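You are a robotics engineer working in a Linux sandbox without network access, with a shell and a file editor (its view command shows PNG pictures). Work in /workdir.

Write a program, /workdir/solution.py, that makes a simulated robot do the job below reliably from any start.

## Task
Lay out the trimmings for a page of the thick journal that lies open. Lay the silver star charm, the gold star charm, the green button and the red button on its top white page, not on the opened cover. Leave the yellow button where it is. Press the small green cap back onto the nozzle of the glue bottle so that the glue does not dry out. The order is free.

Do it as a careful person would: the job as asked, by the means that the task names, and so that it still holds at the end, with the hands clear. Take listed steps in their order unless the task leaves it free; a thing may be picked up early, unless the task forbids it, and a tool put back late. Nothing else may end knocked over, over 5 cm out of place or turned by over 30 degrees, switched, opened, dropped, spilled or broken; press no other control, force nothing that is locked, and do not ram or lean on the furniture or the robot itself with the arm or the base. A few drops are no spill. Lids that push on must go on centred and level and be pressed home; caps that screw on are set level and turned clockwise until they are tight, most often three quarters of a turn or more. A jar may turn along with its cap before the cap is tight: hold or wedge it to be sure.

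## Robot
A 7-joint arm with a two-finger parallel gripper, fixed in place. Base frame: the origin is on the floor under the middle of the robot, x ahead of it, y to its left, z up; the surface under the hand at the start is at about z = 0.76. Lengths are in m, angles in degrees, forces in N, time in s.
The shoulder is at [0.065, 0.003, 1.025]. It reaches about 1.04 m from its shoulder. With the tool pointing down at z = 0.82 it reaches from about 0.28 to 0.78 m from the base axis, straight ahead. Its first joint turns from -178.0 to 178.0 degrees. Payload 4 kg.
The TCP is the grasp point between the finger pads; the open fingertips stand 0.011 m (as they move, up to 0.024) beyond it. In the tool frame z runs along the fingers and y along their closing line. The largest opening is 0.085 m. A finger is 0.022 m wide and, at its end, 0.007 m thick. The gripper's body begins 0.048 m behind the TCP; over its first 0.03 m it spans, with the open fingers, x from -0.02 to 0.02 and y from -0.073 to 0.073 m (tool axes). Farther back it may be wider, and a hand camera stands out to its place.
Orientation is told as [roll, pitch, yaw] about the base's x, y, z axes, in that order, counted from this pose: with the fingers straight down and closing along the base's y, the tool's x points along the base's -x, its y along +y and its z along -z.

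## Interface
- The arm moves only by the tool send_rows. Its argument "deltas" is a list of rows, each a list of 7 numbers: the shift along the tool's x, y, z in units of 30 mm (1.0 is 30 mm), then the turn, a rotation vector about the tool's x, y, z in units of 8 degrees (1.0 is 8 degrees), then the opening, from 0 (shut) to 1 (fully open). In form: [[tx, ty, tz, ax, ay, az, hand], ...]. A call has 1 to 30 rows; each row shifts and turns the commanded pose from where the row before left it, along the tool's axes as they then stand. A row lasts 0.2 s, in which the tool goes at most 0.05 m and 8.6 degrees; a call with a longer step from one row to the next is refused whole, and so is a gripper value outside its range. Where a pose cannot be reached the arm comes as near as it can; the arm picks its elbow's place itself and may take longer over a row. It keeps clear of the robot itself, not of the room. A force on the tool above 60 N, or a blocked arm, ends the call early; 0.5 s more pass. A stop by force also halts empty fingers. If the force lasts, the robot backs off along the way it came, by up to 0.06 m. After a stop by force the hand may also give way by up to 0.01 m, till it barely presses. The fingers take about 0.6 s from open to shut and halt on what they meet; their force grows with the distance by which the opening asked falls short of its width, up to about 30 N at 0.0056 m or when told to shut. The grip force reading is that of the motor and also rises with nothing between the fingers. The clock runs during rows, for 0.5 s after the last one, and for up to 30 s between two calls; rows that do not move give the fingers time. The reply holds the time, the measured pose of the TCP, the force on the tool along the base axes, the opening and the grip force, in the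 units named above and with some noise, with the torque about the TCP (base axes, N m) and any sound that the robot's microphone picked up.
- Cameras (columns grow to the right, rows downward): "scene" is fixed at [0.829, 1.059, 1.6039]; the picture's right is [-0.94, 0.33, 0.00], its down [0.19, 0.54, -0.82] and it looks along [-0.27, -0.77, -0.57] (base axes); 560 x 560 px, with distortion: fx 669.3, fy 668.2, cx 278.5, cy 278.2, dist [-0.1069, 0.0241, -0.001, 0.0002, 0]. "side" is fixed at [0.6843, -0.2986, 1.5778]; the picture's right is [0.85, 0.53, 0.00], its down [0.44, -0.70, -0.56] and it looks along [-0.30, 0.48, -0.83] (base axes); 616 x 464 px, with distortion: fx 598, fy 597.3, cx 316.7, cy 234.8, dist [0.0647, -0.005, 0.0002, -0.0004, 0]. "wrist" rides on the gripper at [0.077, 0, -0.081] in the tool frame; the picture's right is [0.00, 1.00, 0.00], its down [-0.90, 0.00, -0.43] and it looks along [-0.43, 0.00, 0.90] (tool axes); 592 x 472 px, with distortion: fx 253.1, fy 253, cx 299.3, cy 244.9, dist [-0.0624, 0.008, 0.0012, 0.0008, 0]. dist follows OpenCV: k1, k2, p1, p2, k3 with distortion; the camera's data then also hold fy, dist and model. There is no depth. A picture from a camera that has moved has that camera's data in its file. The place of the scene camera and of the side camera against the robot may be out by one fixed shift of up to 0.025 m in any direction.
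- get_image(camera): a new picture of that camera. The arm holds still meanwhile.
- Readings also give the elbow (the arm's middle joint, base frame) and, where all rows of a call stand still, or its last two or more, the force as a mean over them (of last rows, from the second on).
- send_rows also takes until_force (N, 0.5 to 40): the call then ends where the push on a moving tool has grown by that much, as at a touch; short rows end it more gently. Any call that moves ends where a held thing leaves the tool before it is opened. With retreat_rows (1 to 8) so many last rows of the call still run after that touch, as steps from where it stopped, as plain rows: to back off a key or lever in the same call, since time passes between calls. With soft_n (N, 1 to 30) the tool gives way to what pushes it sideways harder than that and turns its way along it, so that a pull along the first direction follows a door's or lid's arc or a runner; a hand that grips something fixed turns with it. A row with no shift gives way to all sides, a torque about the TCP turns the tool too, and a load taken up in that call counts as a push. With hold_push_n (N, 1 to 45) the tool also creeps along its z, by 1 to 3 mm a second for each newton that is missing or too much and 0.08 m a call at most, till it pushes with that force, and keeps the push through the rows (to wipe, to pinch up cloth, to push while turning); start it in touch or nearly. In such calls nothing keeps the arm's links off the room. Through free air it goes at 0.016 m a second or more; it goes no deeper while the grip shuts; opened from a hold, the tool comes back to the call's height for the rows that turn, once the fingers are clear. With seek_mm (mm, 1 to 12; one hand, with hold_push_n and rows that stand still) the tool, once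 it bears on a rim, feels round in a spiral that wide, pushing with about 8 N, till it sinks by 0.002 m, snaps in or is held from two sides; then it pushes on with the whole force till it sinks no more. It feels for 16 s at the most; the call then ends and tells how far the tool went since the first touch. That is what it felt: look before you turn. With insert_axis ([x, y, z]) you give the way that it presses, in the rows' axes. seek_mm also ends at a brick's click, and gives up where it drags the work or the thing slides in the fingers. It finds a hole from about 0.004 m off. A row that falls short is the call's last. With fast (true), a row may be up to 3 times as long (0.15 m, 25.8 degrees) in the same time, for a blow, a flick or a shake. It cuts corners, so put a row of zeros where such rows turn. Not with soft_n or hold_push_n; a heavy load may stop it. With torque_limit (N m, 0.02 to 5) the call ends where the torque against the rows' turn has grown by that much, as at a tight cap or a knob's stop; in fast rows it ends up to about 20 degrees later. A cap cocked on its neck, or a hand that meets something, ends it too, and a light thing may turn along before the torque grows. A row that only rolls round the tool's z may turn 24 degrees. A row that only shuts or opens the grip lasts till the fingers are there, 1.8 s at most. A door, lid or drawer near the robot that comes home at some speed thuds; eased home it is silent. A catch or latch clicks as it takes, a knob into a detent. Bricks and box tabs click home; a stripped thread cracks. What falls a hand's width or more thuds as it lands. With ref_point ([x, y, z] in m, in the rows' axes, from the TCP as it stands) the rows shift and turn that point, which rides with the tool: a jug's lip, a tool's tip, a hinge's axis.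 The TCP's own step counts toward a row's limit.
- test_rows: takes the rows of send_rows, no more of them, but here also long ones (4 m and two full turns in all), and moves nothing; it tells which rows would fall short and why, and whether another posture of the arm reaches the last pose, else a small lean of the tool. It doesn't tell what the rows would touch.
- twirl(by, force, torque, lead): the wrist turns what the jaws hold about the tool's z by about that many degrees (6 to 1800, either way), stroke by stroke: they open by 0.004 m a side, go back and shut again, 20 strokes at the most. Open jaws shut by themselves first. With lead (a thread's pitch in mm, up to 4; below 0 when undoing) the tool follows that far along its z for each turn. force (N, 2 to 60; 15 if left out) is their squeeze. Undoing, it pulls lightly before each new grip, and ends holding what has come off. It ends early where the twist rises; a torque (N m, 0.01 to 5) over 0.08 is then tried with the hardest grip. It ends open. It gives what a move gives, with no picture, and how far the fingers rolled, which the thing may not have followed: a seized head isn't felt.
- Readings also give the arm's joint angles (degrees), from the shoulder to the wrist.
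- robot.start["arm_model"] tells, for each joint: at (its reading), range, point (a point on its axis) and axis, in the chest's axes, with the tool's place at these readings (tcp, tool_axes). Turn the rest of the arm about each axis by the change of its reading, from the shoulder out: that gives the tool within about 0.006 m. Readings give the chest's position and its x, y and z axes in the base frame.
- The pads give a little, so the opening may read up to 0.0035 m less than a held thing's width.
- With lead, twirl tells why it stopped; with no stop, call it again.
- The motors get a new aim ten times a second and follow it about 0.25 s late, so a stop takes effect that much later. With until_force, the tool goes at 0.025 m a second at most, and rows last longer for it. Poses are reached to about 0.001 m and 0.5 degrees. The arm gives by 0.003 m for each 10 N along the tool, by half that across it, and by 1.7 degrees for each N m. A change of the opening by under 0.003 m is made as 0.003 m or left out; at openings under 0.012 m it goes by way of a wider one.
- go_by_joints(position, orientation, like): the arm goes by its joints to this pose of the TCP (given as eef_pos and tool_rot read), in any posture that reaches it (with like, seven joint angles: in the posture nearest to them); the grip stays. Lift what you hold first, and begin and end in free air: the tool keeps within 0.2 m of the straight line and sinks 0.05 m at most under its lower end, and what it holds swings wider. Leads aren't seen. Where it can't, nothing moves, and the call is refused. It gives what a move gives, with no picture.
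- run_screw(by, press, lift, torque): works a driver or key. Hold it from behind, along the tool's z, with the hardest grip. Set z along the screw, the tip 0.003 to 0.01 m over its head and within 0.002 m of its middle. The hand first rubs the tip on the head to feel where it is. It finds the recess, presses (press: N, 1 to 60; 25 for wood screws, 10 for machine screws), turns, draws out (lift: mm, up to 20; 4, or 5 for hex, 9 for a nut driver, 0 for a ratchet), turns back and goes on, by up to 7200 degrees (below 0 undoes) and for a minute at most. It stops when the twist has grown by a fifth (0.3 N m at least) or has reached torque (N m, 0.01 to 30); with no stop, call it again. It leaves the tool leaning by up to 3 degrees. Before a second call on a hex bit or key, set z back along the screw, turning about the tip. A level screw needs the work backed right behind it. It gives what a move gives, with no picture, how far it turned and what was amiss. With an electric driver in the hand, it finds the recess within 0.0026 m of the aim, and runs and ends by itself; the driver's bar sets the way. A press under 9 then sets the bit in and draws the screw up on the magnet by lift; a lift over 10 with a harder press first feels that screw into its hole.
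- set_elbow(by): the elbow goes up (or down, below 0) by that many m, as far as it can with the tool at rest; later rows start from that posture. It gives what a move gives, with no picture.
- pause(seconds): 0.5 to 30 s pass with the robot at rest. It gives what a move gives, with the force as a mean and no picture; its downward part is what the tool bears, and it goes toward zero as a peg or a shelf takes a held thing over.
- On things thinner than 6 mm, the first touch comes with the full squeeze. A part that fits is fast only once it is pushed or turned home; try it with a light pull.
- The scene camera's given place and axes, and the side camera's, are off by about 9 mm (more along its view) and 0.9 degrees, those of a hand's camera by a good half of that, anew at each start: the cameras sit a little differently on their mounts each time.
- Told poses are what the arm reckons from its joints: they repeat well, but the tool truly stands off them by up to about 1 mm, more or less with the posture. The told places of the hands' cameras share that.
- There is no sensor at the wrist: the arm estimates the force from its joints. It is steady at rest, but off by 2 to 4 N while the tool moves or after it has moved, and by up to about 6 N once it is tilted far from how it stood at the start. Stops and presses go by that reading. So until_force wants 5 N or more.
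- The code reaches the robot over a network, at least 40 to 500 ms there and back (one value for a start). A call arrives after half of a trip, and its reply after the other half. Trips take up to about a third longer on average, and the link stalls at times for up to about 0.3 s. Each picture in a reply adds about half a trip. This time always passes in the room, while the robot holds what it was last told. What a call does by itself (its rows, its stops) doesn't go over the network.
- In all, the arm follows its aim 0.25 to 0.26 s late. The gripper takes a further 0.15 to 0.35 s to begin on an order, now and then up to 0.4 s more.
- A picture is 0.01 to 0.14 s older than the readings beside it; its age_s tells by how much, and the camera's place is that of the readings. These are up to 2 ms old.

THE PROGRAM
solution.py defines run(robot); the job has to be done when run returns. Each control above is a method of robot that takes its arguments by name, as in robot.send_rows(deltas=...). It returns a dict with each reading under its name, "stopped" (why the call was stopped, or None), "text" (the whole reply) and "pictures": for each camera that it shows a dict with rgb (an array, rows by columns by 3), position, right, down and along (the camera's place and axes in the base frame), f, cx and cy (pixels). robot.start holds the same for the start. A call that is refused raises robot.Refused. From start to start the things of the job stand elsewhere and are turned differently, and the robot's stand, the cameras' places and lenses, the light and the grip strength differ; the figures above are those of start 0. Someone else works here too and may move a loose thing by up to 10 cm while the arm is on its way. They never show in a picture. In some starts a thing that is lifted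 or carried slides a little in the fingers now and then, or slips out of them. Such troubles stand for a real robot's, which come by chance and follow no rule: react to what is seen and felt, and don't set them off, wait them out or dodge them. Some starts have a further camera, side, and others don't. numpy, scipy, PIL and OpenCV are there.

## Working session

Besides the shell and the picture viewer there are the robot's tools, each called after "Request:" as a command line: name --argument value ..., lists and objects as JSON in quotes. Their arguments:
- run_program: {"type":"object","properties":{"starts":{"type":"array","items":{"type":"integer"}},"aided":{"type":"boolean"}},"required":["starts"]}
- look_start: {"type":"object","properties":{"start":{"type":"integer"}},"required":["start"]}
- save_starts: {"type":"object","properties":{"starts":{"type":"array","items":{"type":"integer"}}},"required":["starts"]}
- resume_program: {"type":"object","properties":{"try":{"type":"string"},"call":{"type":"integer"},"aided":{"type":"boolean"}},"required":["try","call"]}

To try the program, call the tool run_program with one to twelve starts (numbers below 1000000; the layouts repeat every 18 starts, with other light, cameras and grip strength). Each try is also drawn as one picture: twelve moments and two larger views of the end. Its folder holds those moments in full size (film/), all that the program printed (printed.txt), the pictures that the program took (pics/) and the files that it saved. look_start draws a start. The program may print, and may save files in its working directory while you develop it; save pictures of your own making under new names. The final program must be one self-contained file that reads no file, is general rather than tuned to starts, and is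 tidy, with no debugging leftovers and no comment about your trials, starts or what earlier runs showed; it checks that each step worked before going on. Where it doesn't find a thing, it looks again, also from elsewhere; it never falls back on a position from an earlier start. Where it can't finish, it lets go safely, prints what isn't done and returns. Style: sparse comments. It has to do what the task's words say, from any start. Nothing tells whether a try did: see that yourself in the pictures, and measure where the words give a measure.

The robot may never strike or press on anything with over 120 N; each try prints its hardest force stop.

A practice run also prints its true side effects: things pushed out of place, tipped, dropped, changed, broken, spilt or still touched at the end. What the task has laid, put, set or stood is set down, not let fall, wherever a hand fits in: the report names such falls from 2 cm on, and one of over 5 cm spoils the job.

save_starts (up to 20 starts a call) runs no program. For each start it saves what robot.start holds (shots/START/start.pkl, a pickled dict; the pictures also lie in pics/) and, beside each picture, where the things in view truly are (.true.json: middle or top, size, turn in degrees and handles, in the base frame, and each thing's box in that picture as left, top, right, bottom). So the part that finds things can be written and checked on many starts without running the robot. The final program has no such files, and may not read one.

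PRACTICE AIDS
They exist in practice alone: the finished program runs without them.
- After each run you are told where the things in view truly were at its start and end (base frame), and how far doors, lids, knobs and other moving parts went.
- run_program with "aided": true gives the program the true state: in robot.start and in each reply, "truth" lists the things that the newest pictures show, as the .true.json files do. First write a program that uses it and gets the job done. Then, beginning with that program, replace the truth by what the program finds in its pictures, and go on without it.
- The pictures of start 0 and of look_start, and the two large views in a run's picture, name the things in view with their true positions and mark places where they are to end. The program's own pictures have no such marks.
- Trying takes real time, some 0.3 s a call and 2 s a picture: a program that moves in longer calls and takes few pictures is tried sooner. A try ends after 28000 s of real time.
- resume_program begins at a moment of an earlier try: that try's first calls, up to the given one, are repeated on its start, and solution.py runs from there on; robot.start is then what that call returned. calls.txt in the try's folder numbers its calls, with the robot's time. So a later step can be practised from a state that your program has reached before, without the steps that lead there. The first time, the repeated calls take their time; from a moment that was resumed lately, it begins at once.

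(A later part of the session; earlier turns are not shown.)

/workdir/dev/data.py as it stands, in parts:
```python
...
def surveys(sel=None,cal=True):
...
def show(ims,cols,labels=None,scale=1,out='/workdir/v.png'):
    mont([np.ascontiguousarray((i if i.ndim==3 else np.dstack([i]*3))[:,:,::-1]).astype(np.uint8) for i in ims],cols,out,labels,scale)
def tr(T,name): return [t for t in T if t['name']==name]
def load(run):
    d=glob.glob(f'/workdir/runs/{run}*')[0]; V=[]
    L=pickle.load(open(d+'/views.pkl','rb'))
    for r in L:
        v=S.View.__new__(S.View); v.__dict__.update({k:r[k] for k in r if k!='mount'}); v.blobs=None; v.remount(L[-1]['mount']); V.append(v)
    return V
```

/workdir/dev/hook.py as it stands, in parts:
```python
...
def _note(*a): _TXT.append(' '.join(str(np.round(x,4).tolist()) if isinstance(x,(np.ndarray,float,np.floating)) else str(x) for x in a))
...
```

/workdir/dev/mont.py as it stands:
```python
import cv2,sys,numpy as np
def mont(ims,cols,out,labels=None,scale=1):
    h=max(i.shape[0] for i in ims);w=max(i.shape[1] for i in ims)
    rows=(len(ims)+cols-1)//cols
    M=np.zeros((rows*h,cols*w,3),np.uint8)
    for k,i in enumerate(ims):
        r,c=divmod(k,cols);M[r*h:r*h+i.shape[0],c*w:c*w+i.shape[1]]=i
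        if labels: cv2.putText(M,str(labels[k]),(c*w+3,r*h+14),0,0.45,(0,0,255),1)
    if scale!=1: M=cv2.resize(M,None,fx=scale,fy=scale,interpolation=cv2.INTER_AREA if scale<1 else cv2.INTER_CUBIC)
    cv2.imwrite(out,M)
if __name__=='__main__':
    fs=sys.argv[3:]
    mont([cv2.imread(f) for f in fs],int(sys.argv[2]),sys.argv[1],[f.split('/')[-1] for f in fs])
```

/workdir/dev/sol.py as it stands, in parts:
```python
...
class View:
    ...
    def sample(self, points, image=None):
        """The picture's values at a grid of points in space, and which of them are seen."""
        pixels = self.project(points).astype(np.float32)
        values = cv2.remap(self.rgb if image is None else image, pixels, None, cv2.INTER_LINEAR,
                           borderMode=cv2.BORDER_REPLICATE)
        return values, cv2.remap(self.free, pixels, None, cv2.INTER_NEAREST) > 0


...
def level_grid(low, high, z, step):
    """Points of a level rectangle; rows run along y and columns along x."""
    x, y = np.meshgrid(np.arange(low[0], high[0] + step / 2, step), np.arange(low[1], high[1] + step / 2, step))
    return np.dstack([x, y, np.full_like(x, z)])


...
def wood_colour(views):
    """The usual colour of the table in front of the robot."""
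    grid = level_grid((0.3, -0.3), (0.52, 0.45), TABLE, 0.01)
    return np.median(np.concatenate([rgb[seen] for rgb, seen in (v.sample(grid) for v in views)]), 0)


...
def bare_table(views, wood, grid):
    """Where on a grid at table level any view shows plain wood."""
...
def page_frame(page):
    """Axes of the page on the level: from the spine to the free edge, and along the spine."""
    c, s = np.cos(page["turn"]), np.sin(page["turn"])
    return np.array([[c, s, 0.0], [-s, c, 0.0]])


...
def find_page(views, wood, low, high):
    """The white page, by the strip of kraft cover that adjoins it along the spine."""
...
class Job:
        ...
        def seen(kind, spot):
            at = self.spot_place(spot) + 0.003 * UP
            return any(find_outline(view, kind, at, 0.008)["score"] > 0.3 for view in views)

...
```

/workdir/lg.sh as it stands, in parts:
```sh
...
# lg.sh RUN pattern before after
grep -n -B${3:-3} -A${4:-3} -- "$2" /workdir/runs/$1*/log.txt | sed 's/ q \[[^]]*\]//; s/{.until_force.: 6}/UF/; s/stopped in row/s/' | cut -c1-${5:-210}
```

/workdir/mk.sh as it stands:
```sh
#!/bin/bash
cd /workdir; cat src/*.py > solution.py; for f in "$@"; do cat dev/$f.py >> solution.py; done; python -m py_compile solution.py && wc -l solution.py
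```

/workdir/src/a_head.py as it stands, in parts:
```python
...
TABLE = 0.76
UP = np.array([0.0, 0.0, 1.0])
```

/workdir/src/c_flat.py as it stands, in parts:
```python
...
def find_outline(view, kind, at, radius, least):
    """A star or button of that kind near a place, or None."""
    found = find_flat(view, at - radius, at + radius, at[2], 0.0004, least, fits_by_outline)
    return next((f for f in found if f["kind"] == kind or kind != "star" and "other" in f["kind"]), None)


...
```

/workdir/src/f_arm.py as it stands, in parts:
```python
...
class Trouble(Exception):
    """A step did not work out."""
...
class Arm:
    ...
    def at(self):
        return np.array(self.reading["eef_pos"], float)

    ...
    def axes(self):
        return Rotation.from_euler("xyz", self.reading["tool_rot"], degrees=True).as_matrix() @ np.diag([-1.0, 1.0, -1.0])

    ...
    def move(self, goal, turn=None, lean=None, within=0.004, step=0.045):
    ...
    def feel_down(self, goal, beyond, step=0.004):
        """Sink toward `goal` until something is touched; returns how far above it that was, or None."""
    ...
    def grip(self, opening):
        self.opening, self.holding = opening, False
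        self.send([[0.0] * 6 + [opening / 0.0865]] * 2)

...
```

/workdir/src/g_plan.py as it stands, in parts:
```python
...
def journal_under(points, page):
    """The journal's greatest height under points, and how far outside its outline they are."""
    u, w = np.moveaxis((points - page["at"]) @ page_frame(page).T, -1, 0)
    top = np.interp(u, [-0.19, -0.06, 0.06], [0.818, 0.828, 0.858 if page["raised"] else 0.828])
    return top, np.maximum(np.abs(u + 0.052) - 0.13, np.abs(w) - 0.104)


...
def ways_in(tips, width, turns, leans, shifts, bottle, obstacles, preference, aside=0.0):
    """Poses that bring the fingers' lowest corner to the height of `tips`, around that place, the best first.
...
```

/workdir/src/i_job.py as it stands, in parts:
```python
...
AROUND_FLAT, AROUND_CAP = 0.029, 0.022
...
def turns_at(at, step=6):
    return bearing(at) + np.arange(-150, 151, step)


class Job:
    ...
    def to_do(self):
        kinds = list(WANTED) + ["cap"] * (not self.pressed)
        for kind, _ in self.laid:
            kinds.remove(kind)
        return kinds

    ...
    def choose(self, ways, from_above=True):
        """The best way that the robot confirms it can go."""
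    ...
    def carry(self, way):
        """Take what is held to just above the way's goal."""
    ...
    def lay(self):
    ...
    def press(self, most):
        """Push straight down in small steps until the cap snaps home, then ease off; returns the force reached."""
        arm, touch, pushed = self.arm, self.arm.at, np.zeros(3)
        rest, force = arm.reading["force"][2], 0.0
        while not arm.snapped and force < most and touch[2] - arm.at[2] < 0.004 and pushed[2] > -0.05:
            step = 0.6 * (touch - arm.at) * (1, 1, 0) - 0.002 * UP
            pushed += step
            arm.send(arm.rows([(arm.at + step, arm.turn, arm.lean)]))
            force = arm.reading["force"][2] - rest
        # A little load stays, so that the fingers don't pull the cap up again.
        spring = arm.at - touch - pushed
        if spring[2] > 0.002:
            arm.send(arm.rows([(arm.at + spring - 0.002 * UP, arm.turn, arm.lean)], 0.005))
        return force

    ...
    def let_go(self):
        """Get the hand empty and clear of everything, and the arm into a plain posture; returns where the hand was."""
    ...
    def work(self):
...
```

```bash
cd /workdir && for s in 9 10; do tail -32 runs/014_start$s/log.txt | sed 's/ q \[[^]]*\]//' | cut -c1-150; echo; done
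```

```text
    send 9 {'until_force': 6} at [0.3897, 0.3562, 0.9418] turn 48 lean -0.2 w 0.0129 F [-0.8, -0.7, 1.4] t 96.4 stopped in row 8: the force on the 
    send 2  at [0.3897, 0.3563, 0.9418] turn 48 lean -0.2 w 0.0255 F [-0.7, -0.6, 0.8] t 98.0  
    send 3  at [0.3896, 0.3558, 0.9815] turn 48 lean 0.1 w 0.0255 F [-0.2, -0.5, -1.1] t 99.5  
    send 1  at [0.3891, 0.3559, 0.9796] turn 47 lean -0.2 w 0.0849 F [1.0, -0.2, 0.0] t 101.0  
   look 14
DONE check_cap ['star', 'star', 'green button', 'red button'] False
DONE cap_bottle ['star', 'star', 'green button', 'red button'] False
DONE attempt ['star', 'star', 'green button', 'red button'] False
    send 2  at [0.3887, 0.3561, 1.0509] turn 47 lean -0.3 w 0.0849 F [0.2, -1.0, 1.2] t 102.9  
    send 2  at [0.3886, 0.3545, 0.98] turn 47 lean 0.2 w 0.0849 F [1.1, 0.6, 1.9] t 104.2  
   look 15
DONE check_cap ['star', 'star', 'green button', 'red button'] False
    send 1  at [0.3889, 0.3557, 0.9822] turn 47 lean -0.3 w 0.0 F [0.1, 0.1, 0.2] t 107.3  
    send 1  at [0.3884, 0.3551, 0.9705] turn 47 lean -0.2 w 0.0 F [-1.8, 0.7, 1.3] t 108.3  
    send 6 {'until_force': 6} at [0.3886, 0.3551, 0.958] turn 47 lean -0.2 w 0.0 F [-0.6, 0.4, 1.9] t 110.3 stopped in row 5: the force on the 
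    send 1  at [0.3887, 0.3554, 0.9579] turn 47 lean -0.2 w 0.0 F [-0.8, 0.4, 4.8] t 111.4  
    send 1  at [0.3891, 0.3559, 0.9579] turn 47 lean -0.1 w 0.0 F [-1.1, 0.3, 8.3] t 112.5  
    send 1  at [0.389, 0.3554, 0.9578] turn 47 lean 0.5 w 0.0 F [-1.7, 0.4, 11.6] t 113.5  
    send 1  at [0.3883, 0.3549, 0.9575] turn 47 lean 0.4 w 0.0 F [-1.6, 0.4, 14.4] t 114.6  
    send 1  at [0.3891, 0.3555, 0.9574] turn 47 lean 0.5 w 0.0 F [-2.3, -1.0, 18.1] t 115.7  
    send 1  at [0.3891, 0.3555, 0.9573] turn 47 lean 0.6 w 0.0 F [-2.4, -1.1, 21.2] t 116.7  
    send 1  at [0.3892, 0.3557, 0.9573] turn 47 lean 0.7 w 0.0 F [-2.4, -1.3, 22.9] t 117.8  
    send 1  at [0.3888, 0.3557, 0.9571] turn 47 lean 0.8 w 0.0 F [-2.5, -1.7, 25.9] t 118.8  
    send 1  at [0.3884, 0.3549, 0.9563] turn 47 lean 0.9 w 0.0 F [-3.2, -1.4, 27.9] t 119.9  : snap
    send 3  at [0.3885, 0.3553, 0.9567] turn 47 lean 0.0 w 0.0 F [-1.7, -0.2, 7.0] t 121.4  
    send 1  at [0.388, 0.3552, 0.9801] turn 47 lean -0.2 w 0.0 F [0.1, 0.9, 0.9] t 122.4  
    send 1  at [0.3888, 0.355, 0.9808] turn 47 lean -0.1 w 0.0849 F [-0.4, 1.0, 0.6] t 124.0  
   look 16
DONE check_cap ['star', 'star', 'green button', 'red button'] True
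DONE press_cap_home ['star', 'star', 'green button', 'red button'] True
DONE attempt ['star', 'star', 'green button', 'red button'] True
    send 2  at [0.388, 0.3551, 1.0496] turn 47 lean 0.2 w 0.0849 F [-2.1, 0.3, 0.1] t 125.8  

    send 3  at [0.4659, 0.4518, 0.9818] turn 48 lean -0.2 w 0.0255 F [-1.5, -0.1, -2.1] t 91.9  
    send 1  at [0.4666, 0.4518, 0.9802] turn 48 lean 0.2 w 0.0853 F [-0.4, -0.4, -1.9] t 93.3  
   look 14
DONE check_cap ['star', 'star', 'green button', 'red button'] False
DONE cap_bottle ['star', 'star', 'green button', 'red button'] False
DONE attempt ['star', 'star', 'green button', 'red button'] False
    send 2  at [0.4665, 0.4519, 1.0499] turn 48 lean 0.2 w 0.0853 F [0.3, -0.2, -0.7] t 94.5  
    send 2  at [0.4661, 0.4517, 0.9806] turn 48 lean 0.2 w 0.0853 F [-0.7, -0.5, 0.1] t 95.5  
   look 15
DONE check_cap ['star', 'star', 'green button', 'red button'] False
    send 1  at [0.4665, 0.4522, 0.9833] turn 48 lean -0.2 w 0.0 F [-0.9, -0.9, -1.0] t 97.0  
    send 1  at [0.466, 0.4517, 0.9694] turn 48 lean -0.2 w 0.0 F [-0.6, -1.0, -0.2] t 97.8  
    send 5 {'until_force': 6} at [0.4666, 0.4522, 0.9581] turn 48 lean -0.2 w 0.0 F [-0.2, -1.3, -0.1] t 99.6 stopped in row 5: the force on the 
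    send 1  at [0.466, 0.4516, 0.9582] turn 48 lean -0.1 w 0.0 F [-0.1, -0.8, 2.0] t 100.4  
    send 1  at [0.4667, 0.4523, 0.9581] turn 48 lean 0.0 w 0.0 F [-0.8, -1.2, 4.6] t 101.2  
    send 1  at [0.4662, 0.4519, 0.958] turn 48 lean 0.1 w 0.0 F [-0.8, -1.3, 6.9] t 102.0  
    send 1  at [0.4667, 0.4525, 0.9579] turn 48 lean 0.2 w 0.0 F [-0.8, -1.3, 10.1] t 102.8  
    send 1  at [0.4666, 0.4524, 0.9578] turn 48 lean 0.4 w 0.0 F [-1.3, -1.6, 12.7] t 103.6  
    send 1  at [0.4668, 0.4526, 0.9578] turn 48 lean 0.5 w 0.0 F [-1.4, -1.4, 15.3] t 104.4  
    send 1  at [0.4671, 0.4529, 0.9577] turn 48 lean 0.6 w 0.0 F [-1.6, -2.1, 17.7] t 105.2  
    send 1  at [0.4673, 0.4531, 0.9577] turn 48 lean 0.8 w 0.0 F [-1.5, -2.3, 20.2] t 106.1  
    send 1  at [0.4667, 0.4524, 0.9576] turn 48 lean 0.9 w 0.0 F [-1.9, -2.1, 22.5] t 106.9  
    send 1  at [0.4664, 0.4522, 0.9574] turn 48 lean 1.0 w 0.0 F [-2.2, -2.3, 24.4] t 107.7  
    send 1  at [0.4664, 0.4523, 0.9565] turn 48 lean 1.0 w 0.0 F [-2.6, -2.2, 25.2] t 108.5  : snap
    send 4  at [0.466, 0.4521, 0.9568] turn 48 lean -0.1 w 0.0 F [-0.8, -0.9, 4.1] t 109.9  
    send 1  at [0.4654, 0.4513, 0.9795] turn 48 lean -0.2 w 0.0 F [-0.3, 0.4, -1.8] t 110.7  
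    send 1  at [0.4662, 0.4525, 0.9816] turn 48 lean -0.1 w 0.0853 F [0.2, 0.2, -1.1] t 112.0  
   look 16
DONE check_cap ['star', 'star', 'green button', 'red button'] True
DONE press_cap_home ['star', 'star', 'green button', 'red button'] True
DONE attempt ['star', 'star', 'green button', 'red button'] True
    send 2  at [0.4661, 0.4525, 1.0497] turn 48 lean -0.1 w 0.0853 F [-0.1, -1.2, -1.7] t 113.2  
```

```bash
cd /workdir && sed -i 's/pushed\[2\] > -0.05:/pushed[2] > -0.06:/' src/i_job.py && ls runs/014_start10 runs/014_start10/film | head -40; cat shots/18/*side*.true.json 2>/dev/null | head -c 1500; ls shots shots/18
```

```text
runs/014_start10:
calls.txt
film
film.png
log.txt
pics
printed.txt
solution.py
views.pkl

runs/014_start10/film:
00_0s.png
01_9s.png
02_21s.png
03_27s.png
04_36s.png
05_41s.png
06_76s.png
07_85s.png
08_91s.png
09_97s.png
10_108s.png
11_113s.png
shots:
0
1
10
11
12
13
14
15
16
17
2
3
4
5
6
7
8
9ls: cannot access 'shots/18': No such file or directory
```

View /workdir/runs/014_start10/film.png

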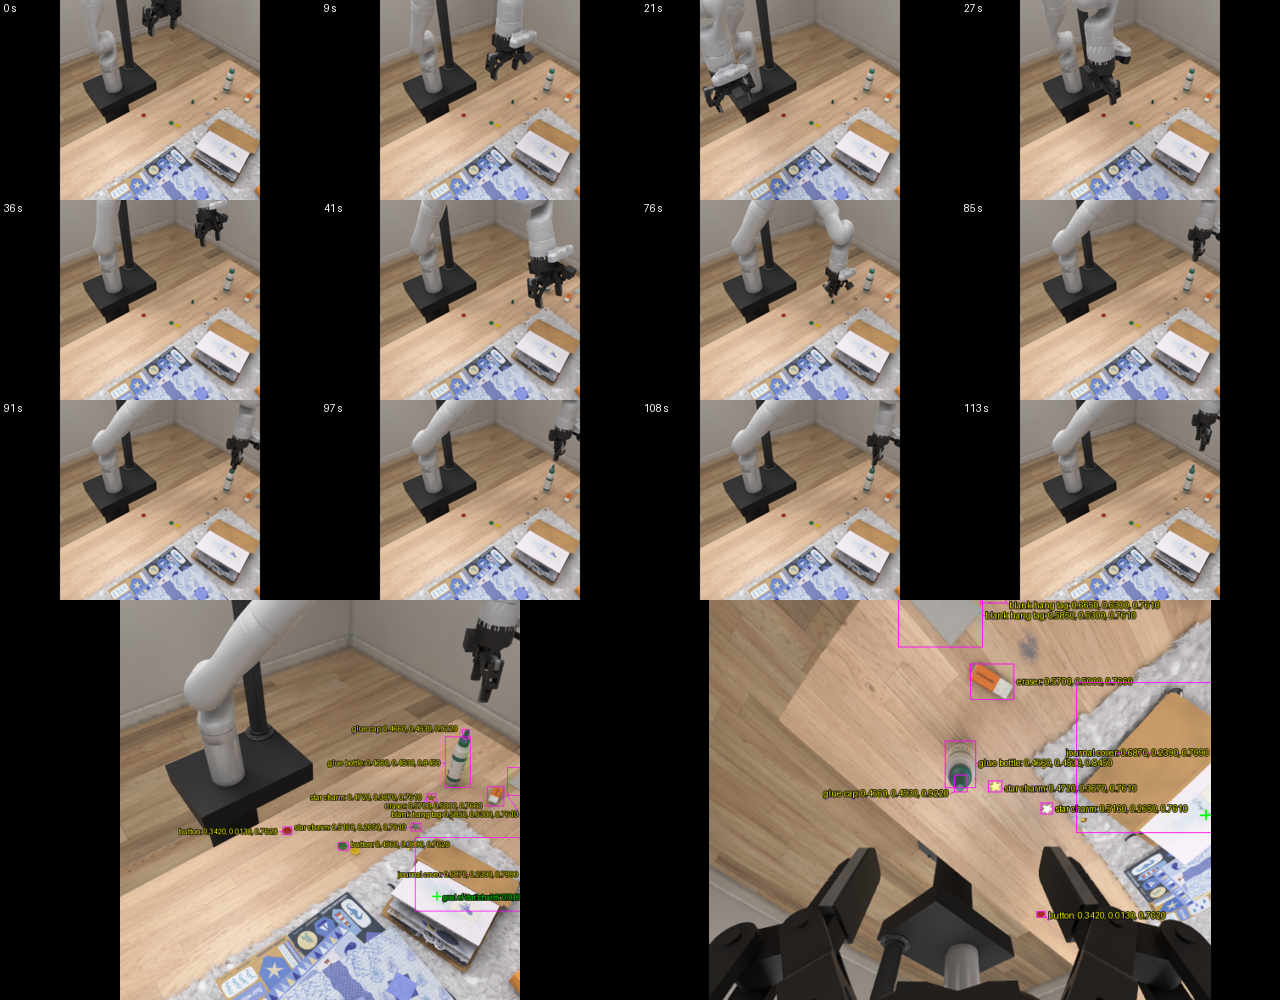

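```bash
cd /workdir && cat > dev/x_stray.py <<'E'
def _run(robot):
    job=Job(robot); a=job.arm; sc=job.scene; lay=job.lay; n=[0]; job.pressed=True; seen=set(); rng=np.random.default_rng(int(robot.start['eef_pos'][0]*1e5))
    order=list(rng.permutation(4))
    def stray():
        key=(job.taken['kind'],len(job.laid))
        if key in seen: return lay()
        seen.add(key); mode=order[len(seen)-1]; P=sc.page; F=page_frame(P)
        cands=[]
        for _ in range(400):
            if mode==0: p=P['at']+np.array([rng.uniform(-0.16,-0.08),rng.uniform(-0.07,0.07)])@F
            elif mode==1: p=P['at']+np.array([rng.uniform(-0.25,0.15),rng.uniform(-0.18,0.18)])@F
            elif mode==2: p=np.array([rng.uniform(0.66,0.72),P['at'][1]-rng.uniform(0.25,0.35),0.8])
            else: p=P['at']+np.array([rng.uniform(-0.04,0.04),rng.choice([-1,1])*0.074])@F
            o=journal_under(p,P)[1]
            if mode==1 and not(0.035<o<0.05 and p[0]>0.6 and not bare_table(sc.views,sc.wood,np.array([[[p[0],p[1],TABLE]]]))[0,0]): continue
            if np.hypot(p[0]-0.06,p[1])<0.69: cands.append(p)
        if not cands: return lay()
        p=cands[0]; p[2]=0.80 if mode in(1,2) else 0.822
        w=job.choose(ways_in(p-(0.03 if mode in(1,2) else 0)*UP,AROUND_FLAT,turns_at(p,10),(0,3,6),(0,),sc.bottle,[(functools.partial(gap_to_journal,page=P),0.008)]*(mode in(1,2)),lambda t,l,s:l/10+np.abs(t-a.turn)/400),False)
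        job.carry(w); a.feel_down(w['goal'],0.03); a.grip(AROUND_FLAT); _note('STRAY',mode,a.at+0.023*a.axes[:,2]); a.move(a.at+0.03*UP,step=0.02)
        raise Trouble(f'stray {mode}')
    job.lay=stray
    job.work(); job.let_go(); print(job.to_do())
E
./mk.sh hook x_stray
```

```text
1362 solution.py
```

Request:
run_program --starts '[11,12]'

```text
start 11: the program ran to its end; ended at 787 s after 351 calls; force stops 0; side effects: none; picture: runs/015_start11/film.png
truly, at the start (base frame, m): star charm middle [0.487, -0.212, 0.761], turned 43.0 degrees; journal's first page top [0.759, 0.235, 0.835], turned 104.0 degrees; button middle [0.495, -0.302, 0.762], turned -10.0 degrees; button middle [0.381, -0.037, 0.762], turned -130.0 degrees; star charm middle [0.437, 0.024, 0.761], turned 143.0 degrees; glue bottle middle [0.395, 0.164, 0.845], turned 180.0 degrees
truly, at the end (base frame, m): star charm middle [0.73, 0.052, 0.774], turned 30.0 degrees; journal's first page top [0.758, 0.238, 0.822], turned 104.0 degrees; button middle [0.76, 0.213, 0.824], turned -16.0 degrees; button middle [0.708, 0.245, 0.824], turned -115.0 degrees; star charm middle [0.714, 0.199, 0.824], turned 140.0 degrees; glue bottle middle [0.395, 0.164, 0.845], turned 180.0 degrees; journal cover middle [0.785, 0.118, 0.81], turned to 190.0 degrees (shut 0.0, open 190.0); seahorse chipboard shape middle [0.66, -0.001, 0.775], turned -90.0 degrees; first journal insert middle [0.76, 0.232, 0.817], turned to -0.0 degrees (shut 0.0, open 180.0); lighthouse chipboard shape middle [0.662, -0.03, 0.775], turned -90.0 degrees; second journal insert middle [0.758, 0.232, 0.806], turned to -0.0 degrees (shut 0.0, open 175.0); jellyfish chipboard shape middle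 [0.755, -0.008, 0.775], turned -90.0 degrees; third journal insert middle [0.757, 0.235, 0.794], turned to -0.0 degrees (shut 0.0, open 160.0); sailing boat chipboard shape middle [0.648, -0.067, 0.775], turned -90.0 degrees; chipboard backing board middle [0.767, -0.052, 0.773], turned -90.0 degrees; journal middle [0.764, 0.235, 0.78], turned 88.0 degrees
truly, parts that move: first journal insert turns from 0 (shut) to 180 (open) degrees: 11.3 at the start, -0 to 12.5 on the way, -0 at the end; second journal insert turns from 0 (shut) to 175 (open) degrees: -0 at the start, -0 to -0 on the way, -0 at the end; journal cover turns from 0 (shut) to 190 (open) degrees: 190 at the start, 190 to 190 on the way, 190 at the end; third journal insert turns from 0 (shut) to 160 (open) degrees: -0 at the start, -0 to -0 on the way, -0 at the end; trinket box lid turns from 0 (shut) to 110 (open) degrees: -0 at the start, -0 to -0 on the way, -0 at the end
star: stray 0
star: it was not caught
green button: stray 2
red button: stray 3
star: it was not found
star: it was not found
star: it was not found
star: it was not found
star: it was not found
['star']

start 12: the program ran to its end; ended at 690 s after 330 calls; force stops 0; side effects: none; picture: runs/015_start12/film.png
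truly, at the start (base frame, m): star charm middle [0.517, 0.052, 0.761], turned 134.0 degrees; journal's first page top [0.705, 0.139, 0.836], turned -29.0 degrees; button middle [0.562, -0.313, 0.762], turned -108.0 degrees; button middle [0.44, -0.049, 0.762], turned 11.0 degrees; star charm middle [0.512, -0.145, 0.761], turned 83.0 degrees; glue bottle middle [0.41, -0.113, 0.845], turned -179.0 degrees
truly, at the end (base frame, m): star charm middle [0.517, 0.052, 0.761], turned 134.0 degrees; journal's first page top [0.708, 0.137, 0.822], turned -29.0 degrees; button middle [0.688, 0.151, 0.824], turned -115.0 degrees; button middle [0.661, 0.107, 0.824], turned 55.0 degrees; star charm middle [0.54, 0.239, 0.761], turned 88.0 degrees; glue bottle middle [0.41, -0.113, 0.845], turned -179.0 degrees; journal cover middle [0.602, 0.199, 0.81], turned to 190.0 degrees (shut 0.0, open 190.0); first journal insert middle [0.702, 0.14, 0.817], turned to 0.0 degrees (shut 0.0, open 180.0); second journal insert middle [0.704, 0.141, 0.806], turned to -0.0 degrees (shut 0.0, open 175.0); third journal insert middle [0.707, 0.14, 0.794], turned to -0.0 degrees (shut 0.0, open 160.0); journal middle [0.702, 0.135, 0.78], turned -44.0 degrees; eraser middle [0.62, 0.45, 0.766], turned -70.0 degrees; seahorse chipboard shape middle [0.66, -0.051, 0.775], turned -90.0 degrees; lighthouse chipboard shape middle [0.662, -0.08, 0.775], turned -90.0 degrees
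truly, parts that move: journal cover turns from 0 (shut) to 190 (open) degrees: 190 at the start, 190 to 190 on the way, 190 at the end; first journal insert turns from 0 (shut) to 180 (open) degrees: 12.5 at the start, -0 to 13.4 on the way, 0 at the end; second journal insert turns from 0 (shut) to 175 (open) degrees: -0 at the start, -0 to -0 on the way, -0 at the end; third journal insert turns from 0 (shut) to 160 (open) degrees: -0 at the start, -0 to -0 on the way, -0 at the end
star: stray 0
star: it was not caught
green button: stray 1
red button: stray 3
star: it is not where it was
star: it was not caught
star: it is not where it was
star: it was not caught
star: it is not where it was
star: it was not caught
star: it is not where it was
star: it was not caught
star: it is not where it was
star: it was not caught
star: it is not where it was
star: it was not caught
['star', 'star']
```

```bash
cd /workdir; for s in 11 12; do grep -n -A42 "STRAY 0" runs/015_start$s/log.txt | sed 's/ q \[[^]]*\]//; s/{.until_force.: 6}/UF/; s/stopped in row/s/' | cut -c1-260 | grep -v "^[0-9]*-   look" ; echo; done
```

```text
41:STRAY 0 [0.7231, 0.0629, 0.7925]
42-    send 2  at [0.7229, 0.0628, 0.8447] turn -5 lean -0.1 w 0.0284 F [-0.9, -0.7, -1.0] t 88.0  
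43-  ! attempt Trouble('stray 0') 
44-    send 3  at [0.7229, 0.0627, 0.8898] turn -5 lean -0.1 w 0.0284 F [-2.4, 2.5, 0.0] t 89.2  
45-    send 4  at [0.681, 0.0597, 1.0503] turn -5 lean -0.0 w 0.0284 F [-0.6, 1.4, 0.2] t 90.6  
46-    send 12  at [0.677, 0.056, 1.0495] turn -95 lean 4.7 w 0.0847 F [-2.7, 0.2, -1.7] t 93.6  
48-    send 14  at [0.7229, 0.0641, 1.0506] turn 6 lean 19.8 w 0.0847 F [-0.2, -0.8, -0.7] t 97.0  
50-    send 14  at [0.6766, 0.0596, 1.0498] turn 105 lean 4.9 w 0.0847 F [-2.5, 0.4, -0.8] t 100.5  
52-page 0.7s False ([0.7548, 0.2322, 0.822], 104, 0.97)
53-  bottle True [0.3955, 0.1631, 0.8991]
54-stock 6.6s yel[0.535, -0.223, 0.762]0.89 red[0.496, -0.302, 0.762]0.91 gre[0.381, -0.037, 0.762]0.88 sta[0.438, 0.023, 0.762]0.83 cap[0.471, -0.073, 0.77]0.85 bottle [0.3955, 0.1631, 0.8991]
55-    send 5  at [0.7139, 0.0619, 0.9804] turn 140 lean 0.1 w 0.0847 F [-1.3, -0.4, 1.4] t 109.7  
57-    send 12  at [0.7138, 0.0623, 0.9794] turn 50 lean -0.1 w 0.0847 F [-2.8, -0.4, 0.0] t 112.8  
59-    send 12  at [0.714, 0.0627, 0.9799] turn -40 lean 0.2 w 0.0847 F [-1.8, 0.2, -0.6] t 115.9  
61-    send 12  at [0.7136, 0.0613, 0.9802] turn -130 lean 0.1 w 0.0847 F [-1.7, 1.0, 1.3] t 119.0  
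63-page 0.7s False ([0.7543, 0.2322, 0.822], 104, 0.96)
64-  bottle False [0.3955, 0.1631, 0.8991]
65-stock 6.6s yel[0.535, -0.223, 0.762]0.89 red[0.496, -0.302, 0.762]0.91 gre[0.381, -0.037, 0.762]0.88 sta[0.438, 0.023, 0.762]0.83 cap[0.471, -0.073, 0.77]0.85 sta[0.726, 0.048, 0.778]0.67 bottle [0.3955, 0.1631, 0.8991]
66-  way [0.4384, 0.0226, 0.7834] -92.5807 0.0 0.0 cost 0.0874 rank 0
67-    send 7  at [0.4378, 0.0223, 1.0503] turn -93 lean -0.1 w 0.0847 F [-1.5, -0.2, -1.0] t 129.3  
69-  bottle True [0.3953, 0.1636, 0.8985]
70-    send 5  at [0.4375, 0.0228, 0.8281] turn -93 lean 0.0 w 0.0284 F [-1.7, 0.8, 0.3] t 131.2  
72-  again star ([0.2, 0.6, 0.0], 0.89)
73-    send 2  at [0.4396, 0.0236, 0.7947] turn -92 lean 0.0 w 0.0284 F [-2.7, 0.5, 0.5] t 132.3  
74-    send 1  at [0.4381, 0.0229, 0.7948] turn -93 lean 0.0 w 0.0284 F [-3.1, -0.6, 0.1] t 133.1  
75-    send 5 UF at [0.4394, 0.0236, 0.7836] turn -93 lean 0.0 w 0.0284 F [-1.6, -1.2, 0.4] t 134.7 s 5: the force on the 
76-    send 2  at [0.4394, 0.0236, 0.784] turn -93 lean 0.0 w 0.0215 F [-1.9, -0.3, 1.4] t 136.1  
77-DONE grasp [] False
78-  way [0.7151, 0.1989, 0.8454] -93.1135 0.0 0.0 cost 0.1849 rank 0
79-    send 17  at [0.7149, 0.1978, 0.8764] turn -93 lean -0.4 w 0.0215 F [-3.0, 0.1, -2.0] t 140.4  
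81-page 0.4s False ([0.7528, 0.2314, 0.822], 104, 0.82)
82-    send 11 UF at [0.7157, 0.1984, 0.8462] turn -93 lean -0.5 w 0.0215 F [-3.3, 0.5, 0.0] t 143.7 s 11: the force on th : thud
83-    send 2  at [0.7156, 0.1988, 0.8463] turn -93 lean -0.2 w 0.0284 F [-2.8, 0.0, 0.5] t 145.1  

41:STRAY 0 [0.6202, 0.1728, 0.8195]
42-    send 2  at [0.6198, 0.1739, 0.8718] turn -3 lean -0.4 w 0.0284 F [-0.3, 0.5, 0.6] t 97.7  
43-  ! attempt Trouble('stray 0') 
44-    send 3  at [0.6205, 0.1737, 0.9171] turn -3 lean -0.4 w 0.0284 F [-0.2, 0.2, 0.2] t 99.2  
45-    send 3  at [0.6198, 0.1739, 1.0503] turn -3 lean -0.4 w 0.0284 F [-0.1, 0.8, 0.5] t 100.6  
46-    send 11  at [0.6201, 0.1746, 1.0498] turn -83 lean 5.1 w 0.0852 F [0.4, 0.6, 0.0] t 103.6  
48-    send 14  at [0.6202, 0.1741, 1.0495] turn 17 lean 19.8 w 0.0852 F [-0.1, -0.7, 0.9] t 107.7  
50-    send 14  at [0.6204, 0.1741, 1.0494] turn 117 lean 5.0 w 0.0852 F [-0.6, 0.3, 0.6] t 111.7  
52-page 0.7s False ([0.7056, 0.1426, 0.822], 331, 0.96)
53-  bottle False [0.4106, -0.1126, 0.8981]
54-stock 4.9s red[0.563, -0.313, 0.762]0.91 gre[0.441, -0.048, 0.762]0.90 yel[0.536, -0.28, 0.762]0.86 cap[0.471, -0.129, 0.77]0.93 sta[0.531, 0.224, 0.762]0.83 sta[0.518, 0.051, 0.762]0.77 bottle [0.4106, -0.1126, 0.8981]
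55-  way [0.524, 0.2273, 0.7841] 151.4164 -4.0 0.0 cost 6.5066 rank 0
56-    send 5  at [0.5231, 0.227, 1.0507] turn 152 lean -4.3 w 0.0852 F [-0.5, 0.5, 1.7] t 120.3  
58-  bottle True [0.4112, -0.1108, 0.8985]
59-    send 5  at [0.5243, 0.2284, 0.8285] turn 152 lean -3.8 w 0.0284 F [-1.1, -0.4, 1.5] t 122.8  
61-  again star ([0.9, -0.5, 0.0], 0.89)
62-    send 2  at [0.5245, 0.2265, 0.7957] turn 151 lean -3.8 w 0.0284 F [-0.5, -0.2, 1.1] t 124.5  
63-    send 5 UF at [0.5246, 0.2272, 0.7847] turn 152 lean -3.8 w 0.0284 F [0.8, 0.4, 2.0] t 126.5 s 5: the force on the 
64-    send 2  at [0.5257, 0.2273, 0.7873] turn 151 lean -4.2 w 0.0 F [-0.6, -0.5, 4.8] t 128.3  
65-    send 2  at [0.5254, 0.2271, 0.7874] turn 151 lean -4.1 w 0.0288 F [-0.1, -0.1, 0.7] t 130.5  
66-  ! grasp Trouble('it was not caught') 
67-  ! attempt Trouble('it was not caught') 
68-    send 3  at [0.5249, 0.2267, 0.83] turn 151 lean -4.1 w 0.0288 F [-0.8, -0.1, 0.1] t 131.9  
69-    send 5  at [0.5244, 0.2267, 1.0498] turn 151 lean -4.1 w 0.0288 F [-0.7, -0.1, 0.2] t 133.8  
70-    send 4  at [0.526, 0.2266, 1.0492] turn 126 lean 5.1 w 0.0852 F [-0.3, -0.1, 1.2] t 135.4  
72-    send 14  at [0.5255, 0.2281, 1.0515] turn 26 lean 20.1 w 0.0852 F [0.6, 1.0, 0.7] t 139.6  
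74-    send 14  at [0.5257, 0.2255, 1.0499] turn -74 lean 5.0 w 0.0852 F [-0.3, -0.2, 1.3] t 143.7  
76-page 0.8s False ([0.7049, 0.1426, 0.822], 331, 0.95)
77-  bottle False [0.4112, -0.1108, 0.8985]
78-stock 5.0s red[0.563, -0.313, 0.762]0.91 gre[0.441, -0.048, 0.762]0.90 yel[0.536, -0.28, 0.762]0.86 cap[0.471, -0.129, 0.77]0.93 sta[0.532, 0.227, 0.762]0.85 sta[0.519, 0.052, 0.762]0.84 bottle [0.4112, -0.1108, 0.8985]
79-  way [0.4397, -0.0488, 0.7852] 16.7457 -12.0 0.0 cost 2.1957 rank 0
80-    send 13  at [0.4403, -0.0487, 1.0498] turn 17 lean -11.9 w 0.0852 F [-0.3, 0.8, 0.8] t 157.3  
82-  bottle True [0.4105, -0.1126, 0.8985]
83-    send 5  at [0.4387, -0.0489, 0.8299] turn 17 lean -12.2 w 0.0288 F [-0.2, 0.6, 0.8] t 159.8  
```

```bash
cd /workdir && for s in 11 12; do grep -n "way\|again\|!\|stock\|UF\|until" runs/015_start$s/log.txt | sed 's/ q \[[^]]*\]//; s/{.until_force.: 6}/UF/; s/stopped in row.*//; s/yel\[[^]]*\]0...//; s/cap\[[^]]*\]0...//; s/bottle \[.*//' | grep -v "! attempt" | cut -c1-170 | awk -v s=$s -F: '(s==11 && $1>88 && $1<135) || (s==12 && $1>270 && $1<400)'; echo; done; grep -n "look" runs/015_start12/log.txt | awk -F: '$1>45 && $1<80' | tr '\n' ' '; grep -n "look" runs/015_start11/log.txt | awk -F: '$1>45 && $1<135' | tr '\n' ' '
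```

```text
93:  way [0.7277, 0.0404, 0.8] -79.8885 -4.0 0.0 cost 25.3398 rank 0
99:  again star ([3.3, 2.1, 0.0], 0.82)
101:    send 15 UF at [0.7322, 0.0425, 0.8043] turn -80 lean -4.0 w 0.0284 F [-3.7, -0.5, 2.0] t 156.8 
102:    send 12 UF at [0.732, 0.0425, 0.8044] turn -80 lean -4.1 w 0.0284 F [-3.4, -0.3, 1.6] t 158.1 
105:  ! grasp Trouble('it was not caught') 
117:stock 10.7s  red[0.496, -0.302, 0.762]0.91 gre[0.381, -0.037, 0.762]0.88  sta[0.716, 0.194, 0.833]0.88 
118:  way [0.3814, -0.0372, 0.7834] 101.4034 0.0 0.0 cost 0.0025 rank 0
124:  again green button ([-0.1, -0.6, 0.0], 0.95)
126:    send 5 UF at [0.3816, -0.0379, 0.7836] turn 102 lean 0.0 w 0.0281 F [-1.2, 0.7, 0.3] t 194.3 
129:  way [0.7068, -0.0785, 0.7934] 103.0776 0.0 0.0 cost 0.0039 rank 0
131:    send 14 UF at [0.7065, -0.0799, 0.7999] turn 103 lean -0.0 w 0.0212 F [-2.2, -0.5, -1.3] t 202.4 
132:    send 10 UF at [0.7063, -0.0797, 0.7999] turn 103 lean -0.2 w 0.0212 F [-1.0, 0.9, 0.0] t 203.6 

272:  ! grasp Trouble('it was not caught') 
283:stock 7.9s   sta[0.519, 0.051, 0.762]0.80 sta[0.536, 0.232, 0.762]0.82 gre[0.662, 0.107, 0.824]0.92 red[0.688, 0.152, 0.825]0.92 
284:  way [0.529, 0.2352, 0.7841] -28.0445 4.0 0.0 cost 8.2345 rank 0
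290:  again star None
301:stock 8.8s   sta[0.519, 0.051, 0.762]0.80 sta[0.536, 0.232, 0.762]0.82 red[0.688, 0.152, 0.825]0.92 gre[0.662, 0.107, 0.824]0.92 
302:  way [0.5289, 0.2352, 0.7841] 151.9654 -4.0 0.0 cost 7.8619 rank 0
308:  again star ([1.2, -0.9, 0.0], 0.83)
310:    send 5 UF at [0.5302, 0.2343, 0.7844] turn 152 lean -3.9 w 0.0288 F [-0.8, -0.2, 2.2] t 484.9 
313:  ! grasp Trouble('it was not caught') 
324:stock 9.1s   sta[0.519, 0.051, 0.762]0.80 sta[0.537, 0.234, 0.762]0.82 red[0.688, 0.152, 0.825]0.92 gre[0.662, 0.108, 0.826]0.92 
325:  way [0.5303, 0.2372, 0.7841] -27.909 4.0 0.0 cost 8.9946 rank 0
331:  again star None
342:stock 9.2s   sta[0.519, 0.051, 0.762]0.80 sta[0.537, 0.234, 0.762]0.82 gre[0.662, 0.108, 0.825]0.92 red[0.689, 0.152, 0.825]0.92 
343:  way [0.5303, 0.2372, 0.7841] 152.0888 -4.0 0.0 cost 9.1033 rank 0
349:  again star ([1.1, -0.6, 0.0], 0.83)
351:    send 5 UF at [0.5316, 0.2364, 0.7845] turn 152 lean -4.2 w 0.0288 F [-0.1, 0.9, 1.8] t 549.1 
354:  ! grasp Trouble('it was not caught') 
365:stock 6.0s   sta[0.519, 0.051, 0.762]0.80 sta[0.539, 0.237, 0.762]0.82 red[0.688, 0.152, 0.826]0.92 gre[0.662, 0.108, 0.825]0.91 
366:  way [0.5326, 0.241, 0.7841] -27.6462 4.0 0.0 cost 10.2655 rank 0
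372:  again star None
383:stock 8.9s   sta[0.519, 0.051, 0.762]0.80 sta[0.539, 0.237, 0.762]0.82 red[0.688, 0.152, 0.825]0.93 gre[0.662, 0.108, 0.825]0.93 
384:  way [0.5326, 0.2409, 0.7841] 152.3411 -4.0 0.0 cost 10.3653 rank 0
390:  again star ([1.0, -0.6, 0.0], 0.82)
392:    send 5 UF at [0.533, 0.2406, 0.7845] turn 152 lean -4.1 w 0.0288 F [-1.4, -0.3, 1.8] t 609.8 
395:  ! grasp Trouble('it was not caught') 

47:   look 13 49:   look 14 51:   look 15 57:   look 16 60:   look 17 71:   look 18 73:   look 19 75:   look 20 47:   look 13 49:   look 14 51:   look 15 56:   look 16 58:   look 17 60:   look 18 62:   look 19 68:   look 20 71:   look 21 80:   look 22 85:   look 23 89:   look 24 95:   look 25 98:   look 26 110:   look 27 112:   look 28 114:   look 29 120:   look 30 123:   look 31 
```

```bash
cd /workdir && cat > dev/t_v.py <<'E'
from data import *
def crops(run,at,h,idx):
    V=load(run); ims=[];lab=[]; at=np.array(at)
    for i in idx:
        g=S.level_grid(at[:2]-h,at[:2]+h,at[2],h/120); rgb,seen=V[i].sample(g); rgb=rgb.copy(); rgb[~seen]//=2
        ims.append(rgb[::-1][:240,:240]); o=S.find_outline(V[i],'star',at,0.008,0.1)
        lab.append(f"{i} o{o['score'] if o else 0:.2f}")
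    return ims,lab
E
cd dev && python - <<'E'
from t_v import *
a,b=crops('015_start12',[0.531,0.224,0.762],0.06,[13,14,15,16,17])
c,d=crops('015_start11',[0.728,0.048,0.776],0.06,[16,17,18,19,26])
e,f=crops('015_start11',[0.73,0.052,0.775],0.06,[27,28,29,13,14])
show(a+c+e,5,b+d+f)
E
```

```text
(no output)
```

View /workdir/v.png

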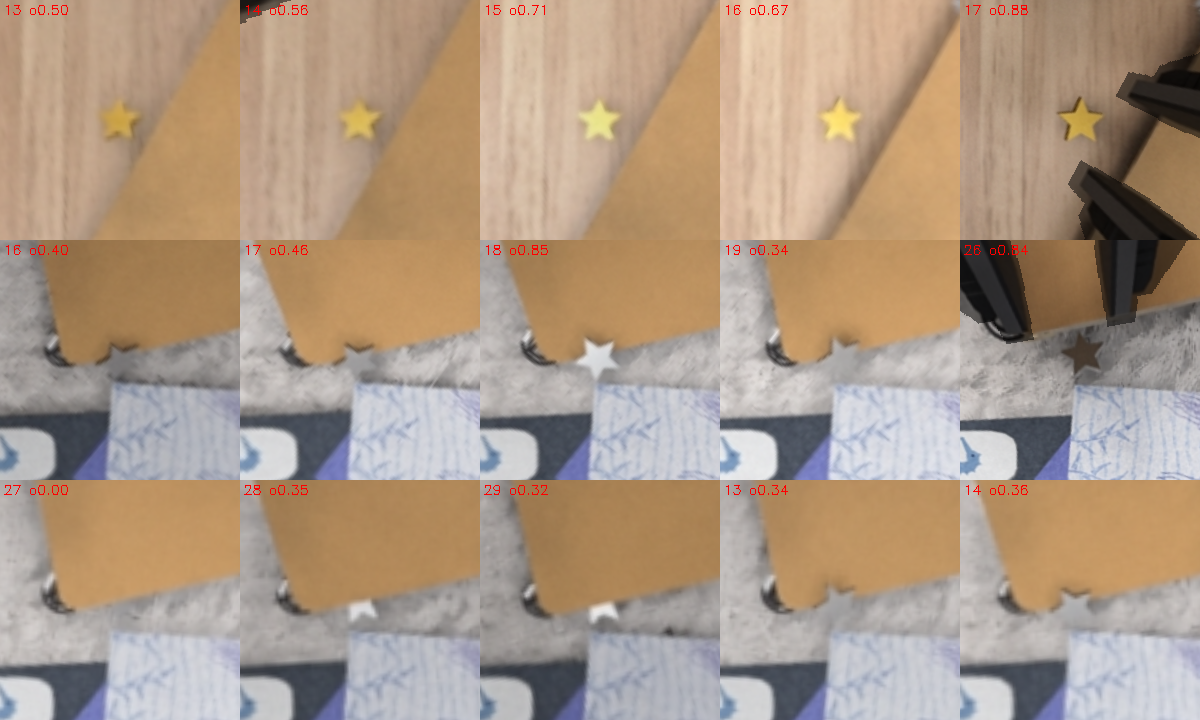

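```bash
cd /workdir/dev && python - <<'E'
from data import *
first=True
for s,d,V,T in surveys():
    p=tr(T,"journal's first page")[0]; c=tr(T,'journal cover'); j=tr(T,'journal'); m=[t for t in T if 'mat' in t['name'] or 'rug' in t['name']]
    if first: print({k:v for k,v in c[0].items() if k!='box'}); print({k:v for k,v in j[0].items() if k!='box'}); print(sorted({t['name'] for t in T})); print(m[:1]); first=False
    P=S.find_page(V,S.wood_colour(V),*S.AREA); F=S.page_frame(P)
    f=lambda t:(np.r_[F@(np.array(t.get('centre',t.get('top')))-P['at']),t.get('centre',t.get('top'))[2]]).round(3).tolist()
    print(s,P['at'][:2].round(2),round(np.degrees(P['turn'])),'cover',f(c[0]),c[0].get('size'),{k:v for k,v in c[0].items() if k in('at','angle','opened','tilt')},'j',f(j[0]))
E
```

```text
{'name': 'journal cover', 'centre': [0.847, 0.123, 0.815], 'handles': [[0.901, 0.105, 0.809]], 'moves': 'turns', 'axis': [0.3, 0.95, 0.0], 'pivot': [0.793, 0.146, 0.824], 'now': 185.8, 'shut_open': [0.0, 190.0]}
{'name': 'journal', 'centre': [0.735, 0.167, 0.78], 'size': [0.17, 0.224, 0.014], 'yaw': 147.0, 'tilt': 0, 'foot_top_z': [0.773, 0.787]}
['anchor sticker', 'blank hang tag', 'bone folder', 'button', 'eraser', 'fair winds sticker', 'first journal insert', 'glue bottle', 'glue cap', 'herring sticker', 'jellyfish chipboard shape', 'journal', 'journal cover', "journal's first page", 'kelp chipboard shape', 'kelp sticker', 'lighthouse chipboard shape', 'octopus paper square', 'rope border sticker', 'sailing boat chipboard shape', 'seahorse chipboard shape', 'second journal insert', 'star charm', 'starfish sticker', 'sticker sheet', 'striped paper square', 'third journal insert', 'trinket box lid', 'wave border sticker', 'wooden trinket box']
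[]
18 [0.73 0.16] 162 cover [-0.123, -0.001, 0.815] None {} j [-0.003, -0.009, 0.78]
19 [0.77 0.15] 14 cover [-0.115, -0.002, 0.795] None {} j [0.002, -0.01, 0.78]
20 [0.72 0.17] 219 cover [-0.124, 0.002, 0.815] None {} j [-0.004, -0.006, 0.78]
21 [0.74 0.14] 106 cover [-0.118, -0.004, 0.8] None {} j [0.0, -0.012, 0.78]
22 [0.72 0.12] 286 cover [-0.119, 0.004, 0.799] None {} j [-0.002, -0.004, 0.78]
23 [0.7  0.22] 333 cover [-0.117, 0.003, 0.796] None {} j [0.0, -0.005, 0.78]
24 [0.71 0.07] 286 cover [-0.118, 0.005, 0.799] None {} j [0.001, -0.003, 0.78]
25 [0.77 0.18] 300 cover [-0.118, 0.005, 0.799] None {} j [-0.0, -0.003, 0.78]
26 [0.66 0.24] 71 cover [-0.118, -0.003, 0.801] None {} j [-0.0, -0.01, 0.78]
27 [0.77 0.18] 209 cover [-0.123, 0.003, 0.814] None {} j [-0.004, -0.006, 0.78]
28 [0.71 0.13] 286 cover [-0.117, 0.005, 0.799] None {} j [0.002, -0.003, 0.78]
29 [0.75 0.23] 104 cover [-0.118, -0.003, 0.799] None {} j [-0.001, -0.011, 0.78]
30 [0.7  0.14] 331 cover [-0.116, 0.002, 0.798] None {} j [0.001, -0.006, 0.78]
31 [0.74 0.2 ] 5 cover [-0.118, -0.0, 0.799] None {} j [-0.001, -0.008, 0.78]
32 [0.77 0.24] 311 cover [-0.118, 0.005, 0.799] None {} j [-0.001, -0.003, 0.78]
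33 [0.76 0.17] 91 cover [-0.117, -0.004, 0.799] None {} j [0.001, -0.011, 0.78]
34 [0.73 0.2 ] 273 cover [-0.118, 0.005, 0.798] None {} j [-0.001, -0.004, 0.78]
35 [0.67 0.13] 107 cover [-0.119, -0.002, 0.8] None {} j [-0.001, -0.011, 0.78]
```

```bash
cd /workdir && grep -H -B4 -A0 "slipped" runs/0{09,10,11,12,15}*/log.txt 2>/dev/null | grep -v "! \(attempt\|lay\)\|^--" | sed 's/ q \[[^]]*\]//; s/runs.//; s/.log.txt//' | cut -c1-190 | grep -B3 "! send" | head -40; grep -h "slip\|left the" runs/*/printed.txt | sort | uniq -c; grep -n "STRAY [123]" -A22 runs/015_start1[12]/log.txt | grep "STRAY\|stock\|way\|again" | sed 's/yel\[[^]]*\]0...//; s/cap\[[^]]*\]0...//; s/bottle \[.*//; s/runs.015_//; s/.log.txt//' | cut -c1-190
```

```text
009_start2-  bottle False [0.3652, 0.0393, 0.8981]
009_start2-page 0.7s True ([0.717, 0.1702, 0.822], 219, 0.98)
009_start2-    send 4  at [0.6703, 0.192, 0.8913] turn 17 lean 0.2 w 0.0216 F [0.2, -1.9, -0.6] t 83.9  
009_start2:  ! send Trouble('it slipped from the fingers')
--
009_start4-   look 18
009_start4-  bottle True [0.3645, 0.4654, 0.8984]
009_start4-page 1.0s True ([0.7194, 0.126, 0.822], 286, 0.97)
009_start4:  ! send Trouble('it slipped from the fingers')
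--
009_start4-    send 5  at [0.3521, 0.1651, 1.0499] turn -91 lean -0.0 w 0.0216 F [-0.6, -0.7, -1.6] t 145.8  
009_start4-DONE pick [] False
009_start4-  way [0.6772, 0.0909, 0.8454] 8.3817 0.0 0.0 cost 0.0 rank 0
009_start4:  ! send Trouble('it slipped from the fingers')
--
011_start4-    send 2  at [0.3983, 0.3058, 0.7841] turn 0 lean 0.3 w 0.0216 F [0.1, -1.3, 1.1] t 75.5  
011_start4-DONE pick [] False
011_start4-  way [0.6616, 0.1348, 0.8454] 2.6325 0.0 0.0 cost 0.0227 rank 0
011_start4:  ! send Trouble('it slipped from the fingers') at [0.6613, 0.1343, 0.8774] turn 3 lean -0.3 w 0.0 F [-1.5, -1.8, 1.5] t 80.2 stopped in row 17: the held thing  
--
011_start5-    send 2  at [0.4309, 0.109, 0.7841] turn 28 lean -0.3 w 0.0216 F [1.0, -1.5, 0.9] t 106.7  
011_start5-DONE pick ['star'] False
011_start5-  way [0.6884, 0.2359, 0.8454] 20.5761 0.0 0.0 cost 0.0186 rank 0
011_start5:  ! send Trouble('it slipped from the fingers') at [0.6066, 0.0941, 0.8218] turn 21 lean -0.1 w 0.0 F [-1.7, 0.1, -0.9] t 109.7 stopped in row 10: the held thing  
      5 star: it slipped from the fingers
start11:134:STRAY 2 [0.7057, -0.0798, 0.7773]
start11-146-stock 13.1s red[0.496, -0.302, 0.762]0.91  sta[0.716, 0.194, 0.833]0.88  gre[0.708, -0.079, 0.777]0.82 
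start11-147-  way [0.7083, -0.0785, 0.7989] -108.9057 0.0 0.0 cost 0.0024 rank 0
start11-153-  again green button ([-0.1, -0.1, 0.0], 0.97)
start11:188:STRAY 3 [0.6772, 0.23, 0.8234]
start11-201-stock 9.1s   gre[0.708, 0.245, 0.823]0.92 red[0.677, 0.229, 0.823]0.85 sta[0.715, 0.198, 0.823]0.87 
start11-202-  way [0.6768, 0.2293, 0.8442] 62.3914 0.0 0.0 cost 0.0645 rank 0
start11-208-  again red button ([-0.0, -1.0, 0.0], 0.97)
start12:95:STRAY 1 [0.6425, 0.0104, 0.7756]
start12-108-stock 9.9s red[0.563, -0.313, 0.762]0.91  sta[0.532, 0.227, 0.762]0.85 gre[0.647, 0.017, 0.773]0.91 sta[0.519, 0.051, 0.762]0.81  
start12-109-  way [0.6466, 0.0167, 0.7947] -118.3646 0.0 0.0 cost 0.0785 rank 0
start12-115-  again green button ([0.5, 0.7, 0.0], 0.96)
start12:152:STRAY 3 [0.6401, 0.0914, 0.8272]
start12-165-stock 8.5s   sta[0.519, 0.051, 0.762]0.80 red[0.641, 0.092, 0.824]0.90 gre[0.662, 0.107, 0.825]0.91 
start12-166-  way [0.6412, 0.0917, 0.8459] 50.9667 0.0 0.0 cost 0.0647 rank 0
start12-172-  again red button ([-0.0, -0.4, 0.0], 0.98)
```

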